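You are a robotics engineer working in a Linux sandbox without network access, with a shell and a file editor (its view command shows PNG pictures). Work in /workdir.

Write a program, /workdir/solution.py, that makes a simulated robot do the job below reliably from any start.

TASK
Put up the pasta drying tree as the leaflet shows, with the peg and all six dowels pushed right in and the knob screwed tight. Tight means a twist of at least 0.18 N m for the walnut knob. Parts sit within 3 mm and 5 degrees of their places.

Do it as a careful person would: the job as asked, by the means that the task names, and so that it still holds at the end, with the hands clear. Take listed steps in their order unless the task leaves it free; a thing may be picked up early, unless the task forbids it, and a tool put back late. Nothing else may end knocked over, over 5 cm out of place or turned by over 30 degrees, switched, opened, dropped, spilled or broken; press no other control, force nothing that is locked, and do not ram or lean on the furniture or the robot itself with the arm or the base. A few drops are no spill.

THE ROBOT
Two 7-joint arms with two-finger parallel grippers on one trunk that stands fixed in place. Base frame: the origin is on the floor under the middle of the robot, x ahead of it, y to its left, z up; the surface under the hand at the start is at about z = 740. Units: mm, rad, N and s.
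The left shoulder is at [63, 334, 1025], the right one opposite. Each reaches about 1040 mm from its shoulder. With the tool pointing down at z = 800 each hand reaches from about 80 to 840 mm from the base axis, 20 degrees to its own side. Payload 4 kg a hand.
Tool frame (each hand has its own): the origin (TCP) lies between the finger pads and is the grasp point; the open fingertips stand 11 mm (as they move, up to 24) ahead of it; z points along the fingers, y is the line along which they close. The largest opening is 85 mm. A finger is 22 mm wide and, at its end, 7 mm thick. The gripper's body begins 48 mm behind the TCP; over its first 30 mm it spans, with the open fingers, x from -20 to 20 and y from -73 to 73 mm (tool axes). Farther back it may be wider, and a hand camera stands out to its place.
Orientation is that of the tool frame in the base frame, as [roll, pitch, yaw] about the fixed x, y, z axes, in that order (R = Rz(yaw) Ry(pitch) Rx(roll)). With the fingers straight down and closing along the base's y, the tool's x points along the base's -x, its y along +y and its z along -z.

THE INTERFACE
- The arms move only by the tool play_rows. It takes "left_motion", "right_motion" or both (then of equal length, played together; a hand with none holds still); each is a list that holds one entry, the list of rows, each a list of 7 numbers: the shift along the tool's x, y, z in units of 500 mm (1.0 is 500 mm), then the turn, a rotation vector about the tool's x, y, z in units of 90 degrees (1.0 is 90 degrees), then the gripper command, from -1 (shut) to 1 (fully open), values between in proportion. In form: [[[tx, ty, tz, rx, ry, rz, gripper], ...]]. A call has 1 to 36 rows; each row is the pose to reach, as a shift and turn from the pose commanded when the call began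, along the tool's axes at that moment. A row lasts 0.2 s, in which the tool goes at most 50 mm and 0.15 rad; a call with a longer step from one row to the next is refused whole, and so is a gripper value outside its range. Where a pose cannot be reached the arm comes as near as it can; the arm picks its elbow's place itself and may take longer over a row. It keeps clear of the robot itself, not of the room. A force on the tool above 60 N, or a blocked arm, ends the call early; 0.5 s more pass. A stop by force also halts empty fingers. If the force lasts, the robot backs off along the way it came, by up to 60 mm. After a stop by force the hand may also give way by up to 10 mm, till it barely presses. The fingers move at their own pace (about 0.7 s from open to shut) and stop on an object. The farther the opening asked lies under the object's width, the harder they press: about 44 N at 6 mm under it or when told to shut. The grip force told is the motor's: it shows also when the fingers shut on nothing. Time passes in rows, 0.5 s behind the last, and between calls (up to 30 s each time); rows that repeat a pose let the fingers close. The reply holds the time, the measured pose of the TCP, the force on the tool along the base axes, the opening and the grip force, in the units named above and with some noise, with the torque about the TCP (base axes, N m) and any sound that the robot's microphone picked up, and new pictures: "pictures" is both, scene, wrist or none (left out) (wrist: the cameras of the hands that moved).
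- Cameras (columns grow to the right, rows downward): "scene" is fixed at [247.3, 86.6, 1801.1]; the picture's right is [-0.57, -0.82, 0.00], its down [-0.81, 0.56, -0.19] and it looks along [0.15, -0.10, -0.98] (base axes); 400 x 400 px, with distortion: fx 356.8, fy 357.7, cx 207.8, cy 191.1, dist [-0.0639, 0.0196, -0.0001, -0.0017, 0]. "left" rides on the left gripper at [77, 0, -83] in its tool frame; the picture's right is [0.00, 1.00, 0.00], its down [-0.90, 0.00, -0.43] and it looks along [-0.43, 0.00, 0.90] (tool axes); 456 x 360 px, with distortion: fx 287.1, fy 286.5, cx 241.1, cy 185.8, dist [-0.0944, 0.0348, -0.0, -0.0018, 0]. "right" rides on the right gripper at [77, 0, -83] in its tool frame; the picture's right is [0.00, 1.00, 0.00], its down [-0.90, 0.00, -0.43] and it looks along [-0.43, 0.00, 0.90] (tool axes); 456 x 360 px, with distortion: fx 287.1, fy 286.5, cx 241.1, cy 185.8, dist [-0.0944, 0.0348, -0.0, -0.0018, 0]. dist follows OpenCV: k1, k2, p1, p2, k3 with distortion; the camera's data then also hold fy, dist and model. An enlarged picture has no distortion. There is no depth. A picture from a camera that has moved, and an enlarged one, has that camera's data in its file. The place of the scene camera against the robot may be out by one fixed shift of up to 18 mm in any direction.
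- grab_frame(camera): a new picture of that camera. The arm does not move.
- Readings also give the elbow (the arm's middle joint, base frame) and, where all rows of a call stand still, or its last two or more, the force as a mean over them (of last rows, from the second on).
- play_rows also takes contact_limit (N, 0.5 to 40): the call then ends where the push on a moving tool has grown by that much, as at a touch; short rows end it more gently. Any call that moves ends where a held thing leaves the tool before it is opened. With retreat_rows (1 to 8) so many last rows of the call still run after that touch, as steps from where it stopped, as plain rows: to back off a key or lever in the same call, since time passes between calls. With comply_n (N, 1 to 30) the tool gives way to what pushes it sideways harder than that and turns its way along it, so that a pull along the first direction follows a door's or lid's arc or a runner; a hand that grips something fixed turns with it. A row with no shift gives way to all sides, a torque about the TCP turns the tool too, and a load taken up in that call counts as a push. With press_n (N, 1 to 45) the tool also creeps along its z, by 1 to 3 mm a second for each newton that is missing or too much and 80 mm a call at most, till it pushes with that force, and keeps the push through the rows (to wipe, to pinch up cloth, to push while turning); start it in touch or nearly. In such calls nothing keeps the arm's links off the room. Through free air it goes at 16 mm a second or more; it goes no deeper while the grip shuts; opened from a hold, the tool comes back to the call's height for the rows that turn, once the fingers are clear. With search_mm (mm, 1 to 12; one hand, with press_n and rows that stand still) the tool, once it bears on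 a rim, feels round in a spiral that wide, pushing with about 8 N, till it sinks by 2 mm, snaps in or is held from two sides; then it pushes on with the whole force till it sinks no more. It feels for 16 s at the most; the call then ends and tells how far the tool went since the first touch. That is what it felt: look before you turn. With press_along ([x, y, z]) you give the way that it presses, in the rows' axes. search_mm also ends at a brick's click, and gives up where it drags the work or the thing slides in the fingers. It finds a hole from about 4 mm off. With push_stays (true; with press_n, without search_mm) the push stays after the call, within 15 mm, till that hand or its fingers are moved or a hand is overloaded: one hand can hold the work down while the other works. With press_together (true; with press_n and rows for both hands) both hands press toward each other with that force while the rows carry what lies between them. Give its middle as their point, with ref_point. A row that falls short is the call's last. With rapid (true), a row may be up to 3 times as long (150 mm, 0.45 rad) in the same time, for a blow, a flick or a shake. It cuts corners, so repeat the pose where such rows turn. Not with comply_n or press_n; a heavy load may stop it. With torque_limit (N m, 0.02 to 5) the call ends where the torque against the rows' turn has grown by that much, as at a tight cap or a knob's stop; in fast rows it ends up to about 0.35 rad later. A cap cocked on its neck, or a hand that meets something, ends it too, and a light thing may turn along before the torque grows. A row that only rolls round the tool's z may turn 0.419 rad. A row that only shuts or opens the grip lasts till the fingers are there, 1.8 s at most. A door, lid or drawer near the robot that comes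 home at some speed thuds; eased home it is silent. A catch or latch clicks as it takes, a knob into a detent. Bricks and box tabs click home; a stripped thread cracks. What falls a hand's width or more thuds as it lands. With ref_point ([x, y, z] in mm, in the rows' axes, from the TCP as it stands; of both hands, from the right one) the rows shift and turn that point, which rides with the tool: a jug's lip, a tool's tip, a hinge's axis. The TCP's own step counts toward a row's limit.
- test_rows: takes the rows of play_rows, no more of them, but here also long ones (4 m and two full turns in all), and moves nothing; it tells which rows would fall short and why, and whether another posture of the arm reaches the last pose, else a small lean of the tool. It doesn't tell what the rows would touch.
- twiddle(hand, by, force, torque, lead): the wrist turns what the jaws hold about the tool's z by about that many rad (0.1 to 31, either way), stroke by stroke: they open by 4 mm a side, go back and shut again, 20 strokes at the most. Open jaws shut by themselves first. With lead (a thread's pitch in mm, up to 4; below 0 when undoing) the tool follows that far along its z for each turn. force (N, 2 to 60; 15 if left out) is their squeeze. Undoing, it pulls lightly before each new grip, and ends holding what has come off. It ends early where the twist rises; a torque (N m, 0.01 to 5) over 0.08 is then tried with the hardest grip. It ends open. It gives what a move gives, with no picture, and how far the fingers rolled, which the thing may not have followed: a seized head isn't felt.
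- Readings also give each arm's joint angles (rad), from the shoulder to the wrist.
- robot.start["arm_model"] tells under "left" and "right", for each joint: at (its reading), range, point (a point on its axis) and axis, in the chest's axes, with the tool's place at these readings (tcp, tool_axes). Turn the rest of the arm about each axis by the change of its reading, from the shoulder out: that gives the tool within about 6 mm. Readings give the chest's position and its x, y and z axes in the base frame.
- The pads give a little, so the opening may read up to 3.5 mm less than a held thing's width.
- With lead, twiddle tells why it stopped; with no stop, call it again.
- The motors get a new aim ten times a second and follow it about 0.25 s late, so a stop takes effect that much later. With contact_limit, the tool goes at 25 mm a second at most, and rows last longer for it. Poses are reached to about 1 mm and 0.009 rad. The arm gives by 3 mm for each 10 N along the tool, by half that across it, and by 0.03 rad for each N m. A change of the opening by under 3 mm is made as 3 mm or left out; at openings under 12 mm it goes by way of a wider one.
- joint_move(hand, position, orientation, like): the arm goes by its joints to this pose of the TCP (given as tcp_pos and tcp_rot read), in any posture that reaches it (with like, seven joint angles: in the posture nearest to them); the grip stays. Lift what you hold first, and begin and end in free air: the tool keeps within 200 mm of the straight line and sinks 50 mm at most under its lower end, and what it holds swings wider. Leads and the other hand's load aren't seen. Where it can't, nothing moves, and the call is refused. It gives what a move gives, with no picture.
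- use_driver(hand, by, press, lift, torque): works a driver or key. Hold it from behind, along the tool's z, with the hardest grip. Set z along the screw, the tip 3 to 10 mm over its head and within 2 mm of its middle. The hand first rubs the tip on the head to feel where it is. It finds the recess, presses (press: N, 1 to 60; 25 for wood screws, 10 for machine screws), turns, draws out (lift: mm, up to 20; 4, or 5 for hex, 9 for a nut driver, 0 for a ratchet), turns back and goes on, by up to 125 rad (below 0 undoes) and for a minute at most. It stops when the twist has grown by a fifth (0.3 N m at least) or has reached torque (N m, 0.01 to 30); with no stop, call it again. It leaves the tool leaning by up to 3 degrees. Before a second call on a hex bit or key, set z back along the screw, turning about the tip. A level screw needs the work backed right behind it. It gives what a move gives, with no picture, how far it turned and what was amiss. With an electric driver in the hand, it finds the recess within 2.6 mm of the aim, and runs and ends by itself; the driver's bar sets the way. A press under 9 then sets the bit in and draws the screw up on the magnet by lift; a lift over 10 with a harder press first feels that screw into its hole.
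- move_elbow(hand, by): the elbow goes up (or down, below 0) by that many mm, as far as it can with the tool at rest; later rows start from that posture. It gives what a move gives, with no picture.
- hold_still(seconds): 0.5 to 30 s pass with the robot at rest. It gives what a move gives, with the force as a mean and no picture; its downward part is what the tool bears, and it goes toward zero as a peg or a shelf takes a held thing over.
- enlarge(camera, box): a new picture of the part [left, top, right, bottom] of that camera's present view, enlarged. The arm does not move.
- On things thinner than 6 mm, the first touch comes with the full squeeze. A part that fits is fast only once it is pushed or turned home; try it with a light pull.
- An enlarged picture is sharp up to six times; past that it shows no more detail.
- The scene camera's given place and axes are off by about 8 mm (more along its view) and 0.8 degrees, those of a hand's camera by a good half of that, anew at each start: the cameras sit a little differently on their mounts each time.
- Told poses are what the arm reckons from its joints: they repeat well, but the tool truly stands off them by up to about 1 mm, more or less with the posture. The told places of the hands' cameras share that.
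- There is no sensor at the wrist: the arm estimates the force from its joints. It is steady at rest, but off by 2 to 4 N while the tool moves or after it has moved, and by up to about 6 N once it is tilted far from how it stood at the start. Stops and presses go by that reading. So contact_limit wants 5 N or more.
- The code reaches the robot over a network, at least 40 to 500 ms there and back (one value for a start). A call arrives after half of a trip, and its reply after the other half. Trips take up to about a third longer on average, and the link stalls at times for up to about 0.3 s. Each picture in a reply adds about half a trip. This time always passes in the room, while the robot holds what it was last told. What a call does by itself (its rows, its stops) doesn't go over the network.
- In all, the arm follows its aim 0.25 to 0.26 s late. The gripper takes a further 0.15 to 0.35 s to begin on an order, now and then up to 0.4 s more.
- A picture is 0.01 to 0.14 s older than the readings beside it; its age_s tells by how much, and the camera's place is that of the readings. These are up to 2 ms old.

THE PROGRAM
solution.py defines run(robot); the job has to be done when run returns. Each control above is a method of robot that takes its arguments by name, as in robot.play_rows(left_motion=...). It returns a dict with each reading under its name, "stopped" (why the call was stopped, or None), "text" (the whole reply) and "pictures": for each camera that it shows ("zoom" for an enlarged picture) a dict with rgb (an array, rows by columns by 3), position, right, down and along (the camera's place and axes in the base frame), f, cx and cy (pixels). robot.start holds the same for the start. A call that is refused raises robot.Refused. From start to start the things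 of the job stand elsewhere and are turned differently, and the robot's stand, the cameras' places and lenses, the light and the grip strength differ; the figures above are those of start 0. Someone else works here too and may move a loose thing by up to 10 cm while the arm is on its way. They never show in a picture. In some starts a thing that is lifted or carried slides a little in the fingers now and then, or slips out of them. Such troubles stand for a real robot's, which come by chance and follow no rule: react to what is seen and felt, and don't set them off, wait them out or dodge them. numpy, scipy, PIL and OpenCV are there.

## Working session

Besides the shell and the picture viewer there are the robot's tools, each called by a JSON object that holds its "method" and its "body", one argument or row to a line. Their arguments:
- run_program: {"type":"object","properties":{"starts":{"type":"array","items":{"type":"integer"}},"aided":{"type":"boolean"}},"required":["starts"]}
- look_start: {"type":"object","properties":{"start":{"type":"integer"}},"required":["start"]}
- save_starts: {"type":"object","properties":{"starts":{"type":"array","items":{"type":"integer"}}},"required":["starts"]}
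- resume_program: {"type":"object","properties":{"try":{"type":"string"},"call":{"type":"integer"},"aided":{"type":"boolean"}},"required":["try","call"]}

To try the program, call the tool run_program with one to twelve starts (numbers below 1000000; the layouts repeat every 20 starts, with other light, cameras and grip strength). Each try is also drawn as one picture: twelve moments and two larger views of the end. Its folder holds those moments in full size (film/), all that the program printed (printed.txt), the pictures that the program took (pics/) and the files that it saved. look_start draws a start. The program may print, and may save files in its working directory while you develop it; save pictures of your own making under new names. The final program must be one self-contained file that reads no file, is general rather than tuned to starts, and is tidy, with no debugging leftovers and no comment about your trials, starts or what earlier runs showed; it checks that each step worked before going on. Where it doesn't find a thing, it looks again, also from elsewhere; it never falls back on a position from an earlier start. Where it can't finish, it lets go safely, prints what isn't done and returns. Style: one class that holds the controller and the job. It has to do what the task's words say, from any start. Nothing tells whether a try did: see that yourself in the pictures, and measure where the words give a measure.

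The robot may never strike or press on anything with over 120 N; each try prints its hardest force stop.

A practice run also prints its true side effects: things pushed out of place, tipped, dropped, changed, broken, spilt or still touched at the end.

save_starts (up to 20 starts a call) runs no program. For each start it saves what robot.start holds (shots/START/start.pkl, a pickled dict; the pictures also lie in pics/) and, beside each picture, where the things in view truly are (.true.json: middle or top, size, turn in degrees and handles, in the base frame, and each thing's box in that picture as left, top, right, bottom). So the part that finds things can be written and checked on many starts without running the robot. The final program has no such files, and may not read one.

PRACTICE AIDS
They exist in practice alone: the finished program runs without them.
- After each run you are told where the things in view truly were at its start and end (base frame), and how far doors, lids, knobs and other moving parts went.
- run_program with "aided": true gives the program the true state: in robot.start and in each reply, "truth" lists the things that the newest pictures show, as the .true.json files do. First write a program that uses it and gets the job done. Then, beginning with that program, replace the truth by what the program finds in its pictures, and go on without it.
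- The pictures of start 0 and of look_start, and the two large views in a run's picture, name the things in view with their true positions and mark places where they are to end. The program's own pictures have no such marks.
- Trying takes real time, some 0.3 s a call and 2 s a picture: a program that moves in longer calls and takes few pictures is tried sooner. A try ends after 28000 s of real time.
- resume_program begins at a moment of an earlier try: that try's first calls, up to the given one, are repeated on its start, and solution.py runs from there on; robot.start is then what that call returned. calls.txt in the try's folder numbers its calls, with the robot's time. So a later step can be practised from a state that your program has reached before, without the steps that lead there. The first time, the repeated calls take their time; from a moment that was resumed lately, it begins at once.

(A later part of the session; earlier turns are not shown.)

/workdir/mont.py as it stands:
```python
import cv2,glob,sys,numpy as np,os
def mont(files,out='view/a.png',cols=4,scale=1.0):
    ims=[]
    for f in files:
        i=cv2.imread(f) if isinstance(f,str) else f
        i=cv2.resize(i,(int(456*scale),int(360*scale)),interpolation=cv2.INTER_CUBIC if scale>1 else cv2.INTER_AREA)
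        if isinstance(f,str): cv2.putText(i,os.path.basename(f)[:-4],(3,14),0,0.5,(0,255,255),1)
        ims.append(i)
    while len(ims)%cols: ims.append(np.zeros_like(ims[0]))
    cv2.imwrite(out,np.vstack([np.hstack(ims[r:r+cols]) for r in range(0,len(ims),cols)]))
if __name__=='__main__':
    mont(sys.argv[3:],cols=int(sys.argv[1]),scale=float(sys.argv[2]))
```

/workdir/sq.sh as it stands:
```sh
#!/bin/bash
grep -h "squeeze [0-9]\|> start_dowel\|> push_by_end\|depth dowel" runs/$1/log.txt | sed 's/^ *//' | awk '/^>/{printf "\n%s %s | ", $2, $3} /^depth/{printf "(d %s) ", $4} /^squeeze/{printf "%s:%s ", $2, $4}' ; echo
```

```bash
cd /workdir; for s in 1 18; do echo "=== $s"; ./sq.sh 025_start$s; n=$(grep -n "^Mishap" runs/025_start$s/log.txt | head -1 | cut -d: -f1); sed -n "$((n-42)),${n}p" runs/025_start$s/log.txt | grep -v "press_together" | sed 's/^ *//' | cut -c1-170; done
```

```text
=== 1

start_dowel(dowel 5) | 7:181.6 (d 9.3) 14:181.2 18:179.5 21:170.4 21:168.7 21:168.6 1:169.1 (d 19.8) 
start_dowel(dowel 1) | 7:181.4 (d 8.3) 14:180.5 18:172.6 18:168.2 21:168.1 1:168.8 (d 19.3) 
start_dowel(dowel 4) | 7:181.4 (d 9.7) 14:181.1 18:180.7 21:180.5 1:181.4 (d 7.6) 
push_by_end(..) #323 | 7:230.9 (d 7.6) 21:180.0 1:190.5 (d 9.4) 
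push_by_end(..) #368 | 7:225.8 (d 9.4) 21:176.5 1:184.5 (d 8.9) 
push_by_end(..) #424 | 7:228.2 (d 8.9) 21:179.4 1:189.9 (d 9.5) 
push_by_end(..) #480 | 7:225.4 (d 9.5) 21:176.2 1:185.9 
#310 l play [412.1, 160.1, 983.1] F[-1.9, -2.9, 1.2] T[0.35, 0.11, 0.24] op 9.9/35 
fit #312 dowel 4 True score 0.87 at [419.7 131.2 969. ] moved [-0.1 -0.1 -0.4] rot [ 0.3  0.1 -0.1]
fit #312 head True score 0.81 at [447.7  22.9 969.2] moved [-1.3 -0.5  0.3] rot [-0.1  0.  -0.1]
#313 l play [410.8, 160.6, 983.0] F[-1.8, -3.5, 0.9] T[0.54, -0.08, 0.26] op 9.9/36 
#314 l play [415.4, 143.5, 983.2] F[-1.5, -2.6, 0.5] T[0.42, 0.1, 0.07] op 9.9/35 {'contact_limit': 6.0} stopped in row 12 (left hand): TOUCH
squeeze 7 span 181.4 L [416.  143.2 983.3] R [464.5 -31.6 979.2] FL [-3.5  3.8  2.3] FR [ 1.4 -9.1  3.7]
depth dowel 4 9.7
> squeeze_in(.., 9.70664507440162, 14, 21.06) #315
squeeze 14 span 181.1 L [416.4 142.9 983.1] R [465.  -31.6 979.3] FL [-5.2 10.7  2.8] FR [  2.  -14.9   4.5]
squeeze 18 span 180.7 L [416.6 142.6 982.3] R [465.2 -31.4 979.2] FL [-6.4 15.5  2.2] FR [  2.7 -19.    5. ]
squeeze 21 span 180.5 L [416.7 142.  982.7] R [465.3 -31.8 979.2] FL [-6.6 19.3  1.5] FR [  3.1 -21.5   5.4]
squeeze 1 span 181.4 L [415.4 143.1 983.2] R [464.  -31.7 979.1] FL [ 0.1 -3.  -2. ] FR [-1.7 -4.1  1.6]
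> let_go(left) #319
#320 l play [415.4, 143.1, 983.2] F[0.1, -3.7, 0.5] T[0.57, 0.06, -0.06] op 25.5/0 
#321 l play [407.9, 167.9, 1019.4] F[-1.2, -2.7, 0.7] T[0.42, -0.11, 0.06] op 25.5/0 
> finish_dowel() #321
fit #323 head True score 0.68 at [449.2  24.6 969.3] moved [1.6 1.7 0. ] rot [-0.1  0.1  1.3]
fit #323 dowel 4 True score 0.87 at [423.2 117.4 968.5] moved [-2.  11.3 -0.6] rot [-0.4 -0.1 -1.1]
depth dowel 4 7.6
> push_by_end(..) #323
#324 l play [407.9, 167.8, 1019.4] F[-1.2, -2.8, 0.9] T[0.44, -0.11, 0.09] op 0.0/29 
> travel(left, [391.8 228.4 977.6]) #324
#327 l play [397.6, 210.1, 978.0] F[-0.9, -1.4, 0.9] T[0.29, 0.22, -0.04] op 0.0/26 {'contact_limit': 6.0}
squeeze 7 span 230.9 L [400.5 199.  979.3] R [461.9 -23.6 979.6] FL [ 0.  -3.4 -0.9] FR [ 1.9 -7.7  4. ]
depth dowel 4 7.6
> squeeze_in(.., 7.633938736889121, 21, 45) #328
squeeze 21 span 180.0 L [407.3 173.8 979.1] R [456.1   0.5 980.9] FL [-0.8 -1.2 -0.5] FR [-0.3 -8.9  6.5]
squeeze 1 span 190.5 L [405.5 179.1 979.5] R [457.2  -4.3 979.3] FL [-0.8 -2.  -0.3] FR [ 0.7 -8.4  4.5]
#331 l play [400.8, 193.3, 978.7] F[-0.4, -2.4, 0.0] T[0.3, -0.17, 0.06] op 0.0/28 
#332 l play [401.1, 194.3, 978.7] F[-0.5, -2.5, 0.2] T[0.28, -0.22, 0.07] op 25.8/0 
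> travel(left, [ 406.6  169.4 1020. ]) #332
fit #335 head False score 0.17 at [449.2  24.6 969.3] moved [0. 0. 0.] rot [-0.  0.  0.]
!! the head is not where it was
!! the head is not where it was
Mishap: the head is not where it was. #335
=== 18

start_dowel(dowel 1) | 7:182.0 (d 7.8) 14:181.7 17:181.3 1:181.9 (d 6.6) 
push_by_end(..) #227 | 7:250.5 (d 6.6) 21:244.8 21:238.9 25:237.5 29:237.2 1:238.6 (d 19.2) 
start_dowel(dowel 4) | 7:182.9 (d 9.2) 14:182.6 17:181.9 17:182.0 1:182.4 (d 7.5) 
push_by_end(..) #297 | 7:230.3 (d 7.5) 21:181.8 1:187.1 (d 9.7) 
push_by_end(..) #353 | 7:228.9 (d 9.7) 21:179.0 1:185.7 (d 9.8) 
push_by_end(..) #409 | 7:226.1 (d 9.8) 21:170.1 1:174.7 (d 9.9) 
push_by_end(..) #465 | 7:228.4 (d 9.9) 21:172.3 1:178.3 
#284 l play [420.0, 173.9, 983.5] F[1.3, 1.5, 0.2] T[-0.39, 0.46, -0.21] op 10.1/29 
fit #286 dowel 4 True score 0.86 at [428.1 144.5 970. ] moved [0.4 0.2 0.3] rot [-0.2 -0.1  0.2]
fit #286 head True score 0.75 at [455.9  36.7 968.9] moved [-0.5  0.6 -0.6] rot [-0.1 -0.   0.1]
#287 l play [418.6, 174.6, 981.9] F[1.3, 1.1, 0.4] T[-0.22, 0.31, -0.12] op 10.1/29 
#288 l play [422.7, 158.4, 982.4] F[0.2, 2.1, 0.3] T[-0.33, 0.25, -0.19] op 10.1/29 {'contact_limit': 6.0} stopped in row 12 (left hand): TOUCH
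squeeze 7 span 182.9 L [423.6 157.9 982.3] R [472.4 -18.4 979.4] FL [-1.6  9.3  1.5] FR [-0.6 -5.8  0.4]
depth dowel 4 9.2
> squeeze_in(.., 9.198639626777464, 14, 17.22) #289
squeeze 14 span 182.6 L [423.6 157.7 981.3] R [472.8 -18.1 979.4] FL [-3.6 16.4  1.8] FR [  0.3 -12.2   2.6]
squeeze 17 span 181.9 L [424.6 157.1 982.2] R [473.2 -18.2 979.5] FL [-5.1 20.1  0.7] FR [  1.  -15.4   2.9]
squeeze 17 span 182.0 L [423.5 156.6 981.9] R [472.7 -18.6 979.4] FL [-4.  19.7  0.6] FR [  1.5 -15.    2.5]
squeeze 1 span 182.4 L [422.3 157.8 981.4] R [471.2 -17.9 979.5] FL [ 0.8  2.9 -0.4] FR [-1.   0.   1.4]
> let_go(left) #293
#294 l play [423.2, 157.2, 981.4] F[0.6, 1.1, -0.1] T[-0.35, 0.16, -0.03] op 25.5/0 
#295 l play [414.8, 181.6, 1018.8] F[1.4, 0.3, 0.8] T[-0.07, 0.25, -0.15] op 25.5/0 
> finish_dowel() #295
fit #297 head True score 0.67 at [456.1  36.6 968.8] moved [ 0.2 -0.1 -0.1] rot [-0.1 -0.   1.5]
fit #297 dowel 4 True score 0.88 at [428.6 129.1 968. ] moved [-3.1 11.1 -0.5] rot [-0.4 -0.1 -0.3]
depth dowel 4 7.5
> push_by_end(..) #297
#298 l play [414.8, 181.7, 1018.8] F[1.5, 0.2, 0.7] T[-0.07, 0.27, -0.14] op 0.0/24 
> travel(left, [395.7 239.7 977. ]) #298
#301 l play [401.1, 220.8, 977.7] F[1.1, 3.4, 1.2] T[-0.54, 0.49, -0.24] op 0.0/23 {'contact_limit': 6.0}
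squeeze 7 span 230.3 L [404.2 210.4 978.9] R [469.5 -10.4 979.8] FL [1.3 2.6 0.7] FR [-0.4 -5.6  3.1]
depth dowel 4 7.5
> squeeze_in(.., 7.502162552650574, 21, 45) #302
squeeze 21 span 181.8 L [411.3 187.2 978.9] R [463.3  13.  981.1] FL [ 2.8  2.  -0.2] FR [-0.1 -5.   4.6]
squeeze 1 span 187.1 L [410.2 190.  979.1] R [463.1  10.5 979.8] FL [2.7 0.9 0.1] FR [-0.9 -4.3  2. ]
#305 l play [405.9, 204.3, 979.3] F[2.1, -0.5, -0.1] T[-0.09, 0.13, -0.21] op 0.0/23 
#306 l play [406.1, 204.3, 979.3] F[1.9, -0.2, -0.2] T[-0.17, 0.24, -0.08] op 25.9/0 
> travel(left, [ 412.6  181.2 1019.4]) #306
fit #309 head False score 0.15 at [456.1  36.6 968.8] moved [0. 0. 0.] rot [0. 0. 0.]
!! the head is not where it was
!! the head is not where it was
Mishap: the head is not where it was. #309
```

```bash
cd /workdir && python3 mont.py 2 0.7 runs/025_start18/o{227,297,353}.jpg runs/025_start18/o309.jpg; grep -h -A6 "> push_by_end" runs/024_start16/log.txt | grep "contact_limit\|travel" | cut -c1-150 | head -4;  grep -h -A9 "> push_by_end" runs/025_start18/log.txt | head -10 | cut -c1-170; for s in 3 4 8 9 10 11 13 15 17; do echo "= $s"; ./sq.sh 025_start$s | grep push_by | cut -c1-140; done
```

```text
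      > travel(left, [278.5 254.  979.6]) #212
      #215 l play [283.7, 235.7, 978.9] F[1.9, 3.5, -0.9] T[0.0, 0.5, -0.09] op 0.0/19 {'contact_limit': 6.0}
      > travel(left, [279.4 248.8 980.1]) #285
      #288 l play [285.7, 231.3, 980.3] F[2.4, 3.7, -0.9] T[0.11, 0.38, -0.08] op 0.0/19 {'contact_limit': 6.0}
    > push_by_end(..) #227
      #228 l play [415.2, 183.0, 1020.1] F[2.4, 0.6, -0.4] T[-0.36, 0.23, -0.23] op 0.0/23 
      > travel(left, [397.5 241.8 977.5]) #228
      #231 l play [402.8, 224.4, 977.7] F[0.1, 4.4, 0.8] T[-0.37, 0.38, -0.07] op 0.0/19 {'contact_limit': 6.0}
      #232 l play [403.8, 223.8, 978.5] F[-1.4, 8.5, 0.2] T[-0.39, 0.28, -0.04] op 0.0/19 {'press_n': 7.0, 'press_together': 1.0, 'ref_point': [0.0, 0.0, 0.0]}
      squeeze 7 span 250.5 L [403.8 223.8 978.5] R [472.2 -17.2 979.1] FL [-1.4  8.5  0.2] FR [ 0.5 -6.   1.3]
      depth dowel 1 6.6
      > squeeze_in(.., 6.630918966385892, 21, 45) #232
        #233 l play [406.6, 219.9, 977.6] F[-4.0, 19.5, 0.9] T[-0.06, 0.46, -0.1] op 0.0/19 {'press_n': 21.0, 'press_together': 1.0, 'ref_point': [0.0, 0.0, 0.0]}
        squeeze 21 span 244.8 L [406.6 219.9 977.6] R [473.5 -15.6 979.6] FL [-4.  19.5  0.9] FR [  1.3 -17.    2.6]
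= 3
push_by_end(..) #269 | 7:248.8 (d 8.1) 21:244.6 21:242.7 25:237.6 29:236.6 33:236.5 1:238.5 (d 19.1) 
= 4
push_by_end(..) #238 | 7:248.5 (d 8.3) 21:247.9 25:246.8 29:239.4 29:237.2 33:237.3 1:238.3 (d 18.5) 
= 8
push_by_end(..) #496 | 7:233.0 (d 10.7) 21:187.2 1:195.2 (d 12.2) 
push_by_end(..) #544 | 7:220.4 (d 12.2) 21:163.7 1:170.1 (d 12.5) 
push_by_end(..) #603 | 7:225.6 (d 12.5) 21:171.4 1:178.0 (d 12.4) 
push_by_end(..) #662 | 7:226.2 (d 12.4) 21:176.6 1:185.5 
= 9
push_by_end(..) #317 | 7:239.4 (d 17.6) 21:237.0 25:237.0 1:239.2 (d 18.7) 
push_by_end(..) #377 | 7:232.6 (d 7.4) 21:187.6 1:200.8 (d 10.9) 
push_by_end(..) #422 | 7:231.6 (d 10.9) 21:184.7 1:194.1 (d 12.2) 
push_by_end(..) #478 | 7:227.6 (d 12.2) 21:182.1 1:194.1 (d 12.8) 
push_by_end(..) #534 | 7:228.1 (d 12.8) 21:181.9 1:192.1 
= 10
push_by_end(..) #281 | 7:245.7 (d 12.4) 21:245.0 25:237.6 29:237.1 1:237.8 (d 19.4) 
push_by_end(..) #444 | 7:249.2 (d 8.6) 21:248.4 25:243.4 25:238.1 29:237.4 33:237.4 1:238.7 (d 20.0) 
= 11
push_by_end(..) #311 | 7:241.1 (d 15.3) 21:237.0 25:236.9 1:239.5 (d 19.0) 
push_by_end(..) #428 | 7:239.8 (d 17.4) 21:237.1 25:236.9 1:238.3 (d 19.0) 
= 13
push_by_end(..) #323 | 7:249.5 (d 7.7) 21:248.7 25:248.0 29:239.4 29:236.6 33:236.6 1:238.7 (d 19.0) 
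push_by_end(..) #481 | 7:230.3 (d 7.2) 21:171.4 1:178.2 (d 9.9) 
push_by_end(..) #526 | 7:220.1 (d 9.9) 21:163.2 1:168.3 (d 10.6) 
push_by_end(..) #579 | 7:216.3 (d 10.6) 21:159.4 1:164.4 (d 10.5) 
push_by_end(..) #632 | 7:219.2 (d 10.5) 21:162.7 1:166.7 
= 15
push_by_end(..) #293 | 7:231.1 (d 7.3) 21:185.3 1:192.9 (d 9.2) 
push_by_end(..) #336 | 7:226.0 (d 9.2) 21:178.6 1:185.6 (d 9.2) 
push_by_end(..) #390 | 7:227.8 (d 9.2) 21:180.2 1:187.8 (d 9.2) 
push_by_end(..) #444 | 7:227.9 (d 9.2) 21:181.6 1:190.0 
= 17
push_by_end(..) #229 | 7:251.5 (d 7.5) 21:250.6 25:250.4 29:245.0 29:242.2 29:241.7 33:241.2 37:239.1 41:237.5 45:236.3 45:235.9 1:239.0 (d 
push_by_end(..) #299 | 7:236.1 (d 7.6) 21:187.1 1:199.6 (d 9.6) 
push_by_end(..) #344 | 7:232.1 (d 9.6) 21:181.3 1:192.8 (d 9.4) 
push_by_end(..) #400 | 7:227.3 (d 9.4) 21:177.0 1:186.2 (d 9.3) 
push_by_end(..) #456 | 7:230.0 (d 9.3) 21:179.6 1:187.0 
```

View /workdir/view/a.png

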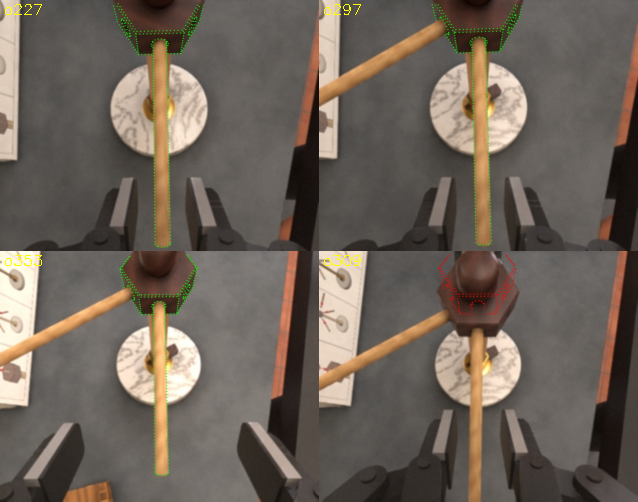

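```bash
cd /workdir && cat > pre.sh <<'E'
#!/bin/bash
# pre.sh run k n : n lines before the k-th mishap
n=$(grep -n "^Mishap" runs/$1/log.txt | sed -n "$2p" | cut -d: -f1); sed -n "$((n>$3?n-$3:1)),${n}p" runs/$1/log.txt | grep -v "press_together\|^ *!!" | sed 's/^ *//' | cut -c1-${4:-160}
E
chmod +x pre.sh; echo == 5; ./pre.sh 025_start5 1 16; echo == 9; ./pre.sh 025_start9 1 22; echo == 15;  ./pre.sh 025_start15 1 18; echo == 11; ./pre.sh 025_start11 1 14 330;  ./pre.sh 025_start11 3 20; ./pre.sh 025_start11 4 20
```

```text
== 5
seen #16 {'foot': [509.0, -4.0, 766.0], 'head': [338.0, 74.0, 753.0], 'peg': [399.0, -278.0, 748.0], 'post': [499.0, -314.0, 751.0]}
> travel(right, [ 540. -170. 1110.]) #16
seen #19 {'knob': [660.0, -330.0, 754.0]}
> travel(right, [ 290. -440. 1130.]) #19
> fit_foot() #20
> calibrate(right) #20
> travel(right, [448.8 -13.9 887.3]) #20
foot #23 True 0.83 [526.75  -3.75 734.41] 96.1
> travel(right, [506.1  53.2 881.7]) #23
foot #26 True 0.63 [517.6  -15.44 734.07] 92.4
> travel(right, [456.6 -38.  879.3]) #26
foot #30 True 0.92 [513.52  -2.14 728.1 ] 96.2
> travel(right, [532.7 -35.6 884.1]) #30
foot #34 True 0.85 [513.38   6.36 732.72] 96.0
Mishap: the views of the foot disagree. #34
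== 9
#81 r play [657.6, -227.9, 766.1] F[0.6, 1.3, -0.8] T[0.09, -0.07, 0.29] op 45.2/0 {'contact_limit': 8.0}
fit #83 post True score 0.92 at [ 657.7 -232.   751.5] moved [-0.1 -0.3  0.2] rot [-0.  0. -0.]
#84 r play [658.1, -229.1, 767.6] F[0.4, 2.2, 0.0] T[-0.08, -0.13, 0.32] op 45.2/0 
#85 r play [658.0, -229.1, 767.5] F[0.2, 2.2, 0.0] T[-0.07, -0.14, 0.29] op 25.3/33 
#86 r play [658.0, -228.8, 797.3] F[-0.6, 1.1, -1.9] T[0.05, -0.2, 0.34] op 25.3/33 
> travel(right, [492.5  20.4 942.1]) #86
> push_in(.., (6, 12, 18), 38.5) #89
> line_up(..) #89
#90 r play [493.2, 20.1, 927.6] F[-1.1, 0.5, -0.2] T[0.09, -0.29, 0.24] op 25.3/33 
fit #92 post True score 0.55 at [488.3  30.7 933.5] moved [ 1.4 -2.9  3.3] rot [0.6 0.3 0.6]
fit #92 foot True score 0.93 at [486.1  35.2 766.4] moved [0.2 0.1 0.4] rot [ 0.  0. -0.]
#93 r play [490.0, 24.5, 924.1] F[-1.2, 0.9, 0.2] T[-0.05, -0.28, 0.18] op 25.3/32 
fit #95 post True score 0.59 at [486.   34.5 930.1] moved [-0.1  0.2  0. ] rot [0.5 0.2 0.3]
fit #95 foot True score 0.93 at [486.   35.  766.3] moved [-0.1 -0.1 -0.1] rot [-0.  0. -0.]
#96 r play [490.3, 25.2, 924.9] F[0.0, 0.0, 0.2] T[-0.13, -0.26, 0.23] op 25.3/32 
#97 r play [490.4, 25.9, 913.8] F[0.7, 1.7, 0.3] T[0.23, -0.2, 0.39] op 25.3/33 {'contact_limit': 10.0} stopped in row 7 (right hand): TOUCH
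#98 r play [490.3, 25.3, 913.9] F[1.7, 1.8, 5.9] T[0.24, -0.18, 0.35] op 25.3/33 {'press_n': 6.0}
fit #100 post True score 0.59 at [486.2  35.1 919.3] moved [ 0.4 -1.8 -0.5] rot [-0.8 -0.2  0.3]
fit #100 foot True score 0.93 at [485.9  35.2 766.6] moved [-0.1  0.1  0.3] rot [-0.  -0.   0.1]
depth post 1.2
Mishap: the post does not go in. #100
== 15
#93 r play [486.2, -136.3, 828.6] F[-1.7, 1.3, -0.5] T[-0.07, -0.23, -0.42] op 85.2/0 
> travel(right, [ 500.  -20. 1110.]) #93
seen #96 {'peg': [499.0, -115.0, 748.0]}
#97 r play [500.2, -19.6, 1110.0] F[-1.8, 1.0, -2.0] T[0.07, -0.25, -0.25] op 36.0/0 
> travel(right, [ 481.2 -142.7  828.7]) #97
fit #100 peg True score 0.74 at [ 501.2 -118.   748.2] moved [ 2.9 -3.   0.1] rot [-0.1  0.  -0.8]
#101 r play [483.1, -145.2, 813.4] F[-0.2, 2.5, 1.6] T[-0.28, 0.07, -0.23] op 36.0/0 
#102 r play [483.7, -144.8, 769.4] F[-3.3, 2.6, 3.2] T[-0.45, -0.24, -0.43] op 36.0/0 {'contact_limit': 8.0}
fit #104 peg True score 0.81 at [ 500.9 -118.1  748.4] moved [-0.2 -0.1  0.2] rot [-0.1  0.1  0. ]
#105 r play [483.7, -144.9, 769.4] F[-3.3, 2.6, 3.2] T[-0.45, -0.24, -0.43] op 16.0/35 
#106 r play [484.2, -144.4, 799.3] F[-2.2, 2.2, 0.4] T[-0.2, -0.12, -0.41] op 16.0/36 
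> travel(right, [468.8 -87.5 808.3]) #106
> hold_post(114.78271244182456) #108
#109 l play [290.1, 420.1, 1130.3] F[0.4, 0.0, 0.3] T[-0.04, 0.15, -0.04] op 46.4/0 
> travel(left, [432.2  71.7 869.9]) #109
fit #113 foot False score 0.19 at [426.1   4.5 766.4] moved [0. 0. 0.] rot [0. 0. 0.]
Mishap: the foot is not where it was. #113
== 11
> pick(right, head, .., ..) #118
#119 r play [493.1, -118.8, 903.6] F[1.1, 0.4, -0.5] T[-0.3, 0.08, 0.03] op 78.3/0 
> travel(right, [ 421.2 -468.1  825.9]) #119
fit #122 head True score 0.78 at [ 420.6 -462.6  753.4] moved [-0.6  5.5  0.4] rot [ -0.   -0.  -58.2]
#123 r play [420.8, -463.0, 811.6] F[-0.3, 0.7, 1.8] T[-0.02, -0.1, 0.01] op 78.3/0 
#124 r play [420.5, -462.2, 765.7] F[0.6, 0.8, 3.4] T[-0.09, 0.26, -0.02] op 78.3/0 {'contact_limit': 8.0}
fit #126 head True score 0.79 at [ 420.7 -462.6  753.1] moved [ 0.1  0.  -0.2] rot [ 0. -0. -0.]
#127 r play [420.5, -462.6, 765.9] F[0.0, 1.2, 2.8] T[-0.17, 0.12, -0.13] op 58.0/35 
#128 r play [420.1, -462.5, 796.3] F[0.8, 1.6, 0.5] T[-0.15, 0.13, -0.01] op 58.0/35 
> travel(right, [ 503.8  -76.2 1042.4]) #128
#129 r join [456.6, -438.7, 817.3] F[1.2, 2.9, 2.0] T[-0.48, 0.16, 0.0] op 16.5/2 {'like': [0.14, 0.58, -0.71, 1.21, 0.37, 1.49, 0.88], 'got': [-0.74, 0.69, -0.7, 1.93, 0.64, 0.74, 0.46]} stopped (right hand): the held thing left the tool; the commanded pose is now the measured one
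Mishap: the head has slid in the fingers. #129
#514 l play [432.9, 189.8, 1059.4] F[0.4, 0.5, -2.2] T[0.01, -0.15, 0.37] op 29.6/0 
> travel(left, [492.  308.8 834.6]) #514
fit #517 dowel 4 True score 0.94 at [463.8 297.4 760.8] moved [125.3  83.6  -0.2] rot [   0.   -0. -180.]
#518 l play [489.8, 314.2, 819.3] F[0.7, 1.0, -1.3] T[-0.05, 0.28, 0.2] op 29.6/0 
#519 l play [490.2, 313.5, 774.1] F[-0.8, 0.0, -0.6] T[0.05, 0.18, 0.22] op 29.6/0 {'contact_limit': 8.0}
fit #521 dowel 4 True score 0.87 at [463.8 297.7 760.5] moved [ 0.   0.4 -0.3] rot [ 0.  -0.  -0.1]
#522 l play [490.4, 313.6, 774.4] F[-0.7, 0.1, -0.4] T[0.05, 0.18, 0.22] op 9.6/36 
#523 l play [490.1, 313.4, 804.3] F[-1.6, 0.9, -2.4] T[-0.21, 0.06, 0.06] op 9.6/36 
> travel(left, [457.1 114.2 983.8]) #523
> line_up(..) #524
#525 l play [462.1, 99.9, 983.9] F[-2.0, 1.3, 0.0] T[0.1, -0.33, 0.24] op 9.6/36 
fit #527 dowel 4 True score 0.92 at [470.9  70.8 970.3] moved [0.5 0.7 0.3] rot [-0.  -0.   0.2]
fit #527 head True score 0.89 at [502.6 -37.1 969.4] moved [ 0.  -0.2 -0.1] rot [-0.2 -0.   0.1]
#528 l play [461.6, 99.1, 982.7] F[-1.2, 2.1, 0.2] T[0.06, -0.17, 0.12] op 9.6/36 
#529 l play [463.9, 88.6, 982.9] F[-1.8, 3.9, -1.1] T[-0.33, -0.13, 0.15] op 9.6/36 {'contact_limit': 6.0} stopped in row 8 (left hand): TOUCH
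squeeze 7 span 188.1 L [464.7  88.7 982.9] R [520.2 -91.  979.6] FL [-3.9  9.3 -0.2] FR [-0.1 -5.   0. ]
depth dowel 4 3.0
Mishap: the dowel 4 does not go into its hole. #530
Mishap: the dowel 4 does not go into its hole. #530
> take_stock() #530
> free_hands() #530
#531 l play [457.1, 111.0, 982.9] F[-1.0, 1.5, 0.3] T[-0.07, -0.34, 0.29] op 9.6/36 {'contact_limit': 25.0}
#532 r play [518.6, -88.1, 979.2] F[-1.4, -1.5, -0.6] T[0.23, -0.24, -0.13] op 31.3/0 
#533 r play [520.8, -97.7, 1034.8] F[-0.3, 0.2, -1.9] T[0.17, -0.16, 0.09] op 31.3/0 {'contact_limit': 25.0}
#534 r play [520.0, -96.8, 1109.4] F[0.6, -2.6, 2.3] T[0.07, -0.15, 0.13] op 31.3/0 
> travel(right, [ 290. -440. 1130.]) #534
> put_down(left, [463.8 297.7 760.5], 75) #535
> travel(left, [489.8 313.6 849.1]) #535
#537 l play [489.4, 313.4, 836.4] F[0.1, 0.3, 1.5] T[0.03, -0.07, 0.22] op 9.6/36 
#538 l play [490.4, 313.7, 775.5] F[-3.0, -0.3, 5.6] T[-0.13, 0.29, 0.16] op 9.6/36 {'contact_limit': 10.0}
> let_go(left) #538
#539 l play [490.4, 313.7, 775.6] F[-1.8, 0.3, -0.3] T[-0.03, 0.08, 0.18] op 25.5/0 
#540 l play [512.3, 327.4, 810.9] F[-1.2, 1.0, 0.9] T[-0.2, -0.15, 0.27] op 25.5/0 
#541 l play [511.5, 327.0, 1060.3] F[-1.5, 1.4, -0.8] T[-0.33, -0.08, 0.13] op 25.5/0 
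> travel(left, [ 290.  420. 1130.]) #541
Mishap: the left hand finds no free way. #541
```

```bash
cd /workdir && echo == 3; ./pre.sh 025_start3 1 12 300; sed -n '/^Mishap/,$p' runs/025_start3/log.txt | grep -v "> travel\|^ *!!" | sed 's/^ *//' | cut -c1-200 | sed -n '1,60p' | grep -v "^#[0-9]* r"
```

```text
== 3
fit #364 dowel 2 True score 0.95 at [509.9 279.1 760.9] moved [155.9  21.1  -0.1] rot [   0.    0. -180.]
#365 l play [539.8, 282.1, 819.6] F[-1.6, -0.3, -3.6] T[0.06, -0.01, 0.14] op 20.9/0 
#366 l play [540.1, 283.2, 774.6] F[-1.8, 0.5, 0.0] T[0.04, -0.32, 0.24] op 20.9/0 {'contact_limit': 8.0}
fit #368 dowel 2 True score 0.84 at [509.8 279.2 760.9] moved [-0.1  0.2 -0. ] rot [-0.  0. -0.]
#369 l play [540.2, 283.2, 774.8] F[-1.7, 0.5, -0.3] T[0.03, -0.28, 0.24] op 9.9/35 
#370 l play [540.7, 283.5, 804.3] F[-0.7, -0.5, -1.7] T[0.03, -0.13, 0.09] op 9.9/35 
> travel(left, [384.2 135.3 983.5]) #370
#372 l join [428.1, 227.0, 970.3] F[-1.0, -2.1, -1.8] T[0.13, -0.25, -0.01] op 0.0/28 {'like': [-1.04, 0.35, -1.43, 2.18, -0.28, 0.57, 1.19], 'got': [-0.49, 0.8, -0.94, 1.44, 0.12, 1.54, 2.13]} heard: thud stopped (left hand): the held thing left the tool; the commanded pose is now the measured one
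Mishap: the dowel 2 has left the fingers. #372
Mishap: the dowel 2 has left the fingers. #372
> take_stock() #372
> free_hands() #372
#375 l play [427.6, 228.8, 1110.5] F[-1.0, -0.5, -1.0] T[-0.08, -0.3, 0.03] op 0.0/28 
> find_tree() #378
> survey() #391
> search(left, ..) #391
#392 l play [290.0, 420.2, 1130.1] F[-2.1, 0.3, -1.8] T[-0.15, -0.34, 0.02] op 84.7/0 
seen #395 {'dowel 2': [403.0, 226.0, 761.0], 'dowel 5': [504.0, 344.0, 761.0], 'dowel 6': [507.0, 310.0, 761.0]}
seen #398 {}
seen #401 {}
seen #404 {}
seen #407 {}
seen #410 {}
seen #413 {}
> search(right, ..) #415
> fit_dowel() #415
> turn_tree([ 14.5 -25.1  13. ]) #415
> brace([ 14.5 -25.1  13. ]) #415
fit #418 head True score 0.80 at [425.4 -16.8 969.3] moved [-0.1 -0.3  0.3] rot [ 0.2  0.1 -0.2]
> start_dowel(dowel 2) #421
> bring(left, dowel 2, 8) #421
> pick(left, dowel 2, .., ..) #421
#422 l play [290.3, 419.8, 1130.1] F[-0.6, 0.3, 0.5] T[-0.1, -0.17, 0.06] op 30.4/0 
fit #427 dowel 2 True score 0.56 at [406.1 228.9 760.9] moved [151.1  28.3  -0.1] rot [   0.     0.  -178.8]
#428 l play [436.0, 233.9, 819.1] F[-0.4, -0.9, 0.0] T[0.24, -0.19, 0.05] op 30.4/0 
#429 l play [436.8, 234.3, 774.7] F[-2.4, -0.1, -0.7] T[0.04, -0.41, 0.07] op 30.4/0 {'contact_limit': 8.0}
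fit #431 dowel 2 False score 0.26 at [406.1 228.9 760.9] moved [0. 0. 0.] rot [-0. -0.  0.]
#432 l play [436.8, 234.8, 834.9] F[-2.9, -1.2, -2.0] T[0.24, -0.33, 0.0] op 30.4/0 
#433 l play [436.7, 234.7, 834.6] F[-3.0, -1.2, -2.0] T[0.24, -0.34, -0.01] op 30.4/0 
fit #435 dowel 2 True score 0.59 at [405.9 228.9 760.8] moved [147.4  27.   -0. ] rot [ -0.   -0.  179.9]
#436 l play [436.0, 233.6, 819.2] F[-1.3, 0.7, -2.3] T[0.01, -0.12, 0.19] op 30.4/0 
#437 l play [435.7, 235.3, 774.5] F[-1.1, -0.9, -0.8] T[0.13, -0.24, 0.15] op 30.4/0 {'contact_limit': 8.0}
fit #439 dowel 2 False score 0.25 at [405.9 228.9 760.8] moved [0. 0. 0.] rot [-0.  0. -0.]
#440 l play [435.6, 234.5, 835.0] F[-1.6, -0.6, -3.0] T[0.18, -0.17, -0.02] op 30.4/0 
#441 l play [435.6, 234.6, 834.9] F[-1.6, -0.7, -3.4] T[0.19, -0.15, -0.03] op 30.4/0 
fit #443 dowel 2 True score 0.55 at [405.7 228.9 760.7] moved [-0.3 -0.1 -0.2] rot [ 0. -0.  0.]
#444 l play [435.8, 234.2, 819.4] F[-1.6, -0.7, -2.7] T[0.2, -0.15, 0.1] op 30.4/0 
#445 l play [435.4, 234.4, 774.3] F[-2.4, -0.9, -1.5] T[0.2, -0.37, 0.07] op 30.4/0 {'contact_limit': 8.0}
fit #447 dowel 2 False score 0.29 at [405.7 228.9 760.7] moved [0. 0. 0.] rot [ 0. -0.  0.]
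#448 l play [435.6, 234.4, 834.6] F[-1.5, -0.3, -2.9] T[0.07, -0.12, 0.02] op 30.4/0 
#449 l play [435.5, 234.3, 834.2] F[-1.6, -0.3, -2.9] T[0.07, -0.14, 0.03] op 30.4/0 
fit #451 dowel 2 True score 0.80 at [398.  227.2 760.5] moved [-7.7 -1.7 -0.1] rot [ 0. -0.  0.]
#452 l play [427.9, 233.1, 818.7] F[-1.0, 1.3, -1.6] T[-0.12, -0.1, 0.23] op 30.4/0 
#453 l play [427.9, 232.0, 774.3] F[-0.8, -1.1, -1.5] T[0.13, -0.15, 0.03] op 30.4/0 {'contact_limit': 8.0}
fit #455 dowel 2 False score 0.23 at [398.  227.2 760.5] moved [0. 0. 0.] rot [ 0.  0. -0.]
#456 l play [428.0, 232.5, 834.7] F[-0.9, -1.1, -1.9] T[0.2, -0.02, 0.01] op 30.4/0 
#457 l play [427.9, 232.3, 834.5] F[-1.0, -1.0, -1.9] T[0.19, -0.03, 0.02] op 30.4/0 
fit #459 dowel 2 True score 0.77 at [397.9 227.3 760.4] moved [-0.1  0.1 -0.1] rot [ 0. -0.  0.]
#460 l play [428.2, 232.1, 818.6] F[-0.8, -1.4, -0.6] T[0.21, -0.26, -0.04] op 30.4/0 
#461 l play [427.9, 233.8, 774.8] F[-1.8, -1.2, -2.1] T[0.13, -0.15, 0.04] op 30.4/0 {'contact_limit': 8.0}
fit #463 dowel 2 False score 0.25 at [397.9 227.3 760.4] moved [0. 0. 0.] rot [ 0.  0. -0.]
#464 l play [428.3, 233.8, 835.2] F[-1.1, -0.5, -2.3] T[0.07, 0.01, 0.02] op 30.4/0 
```

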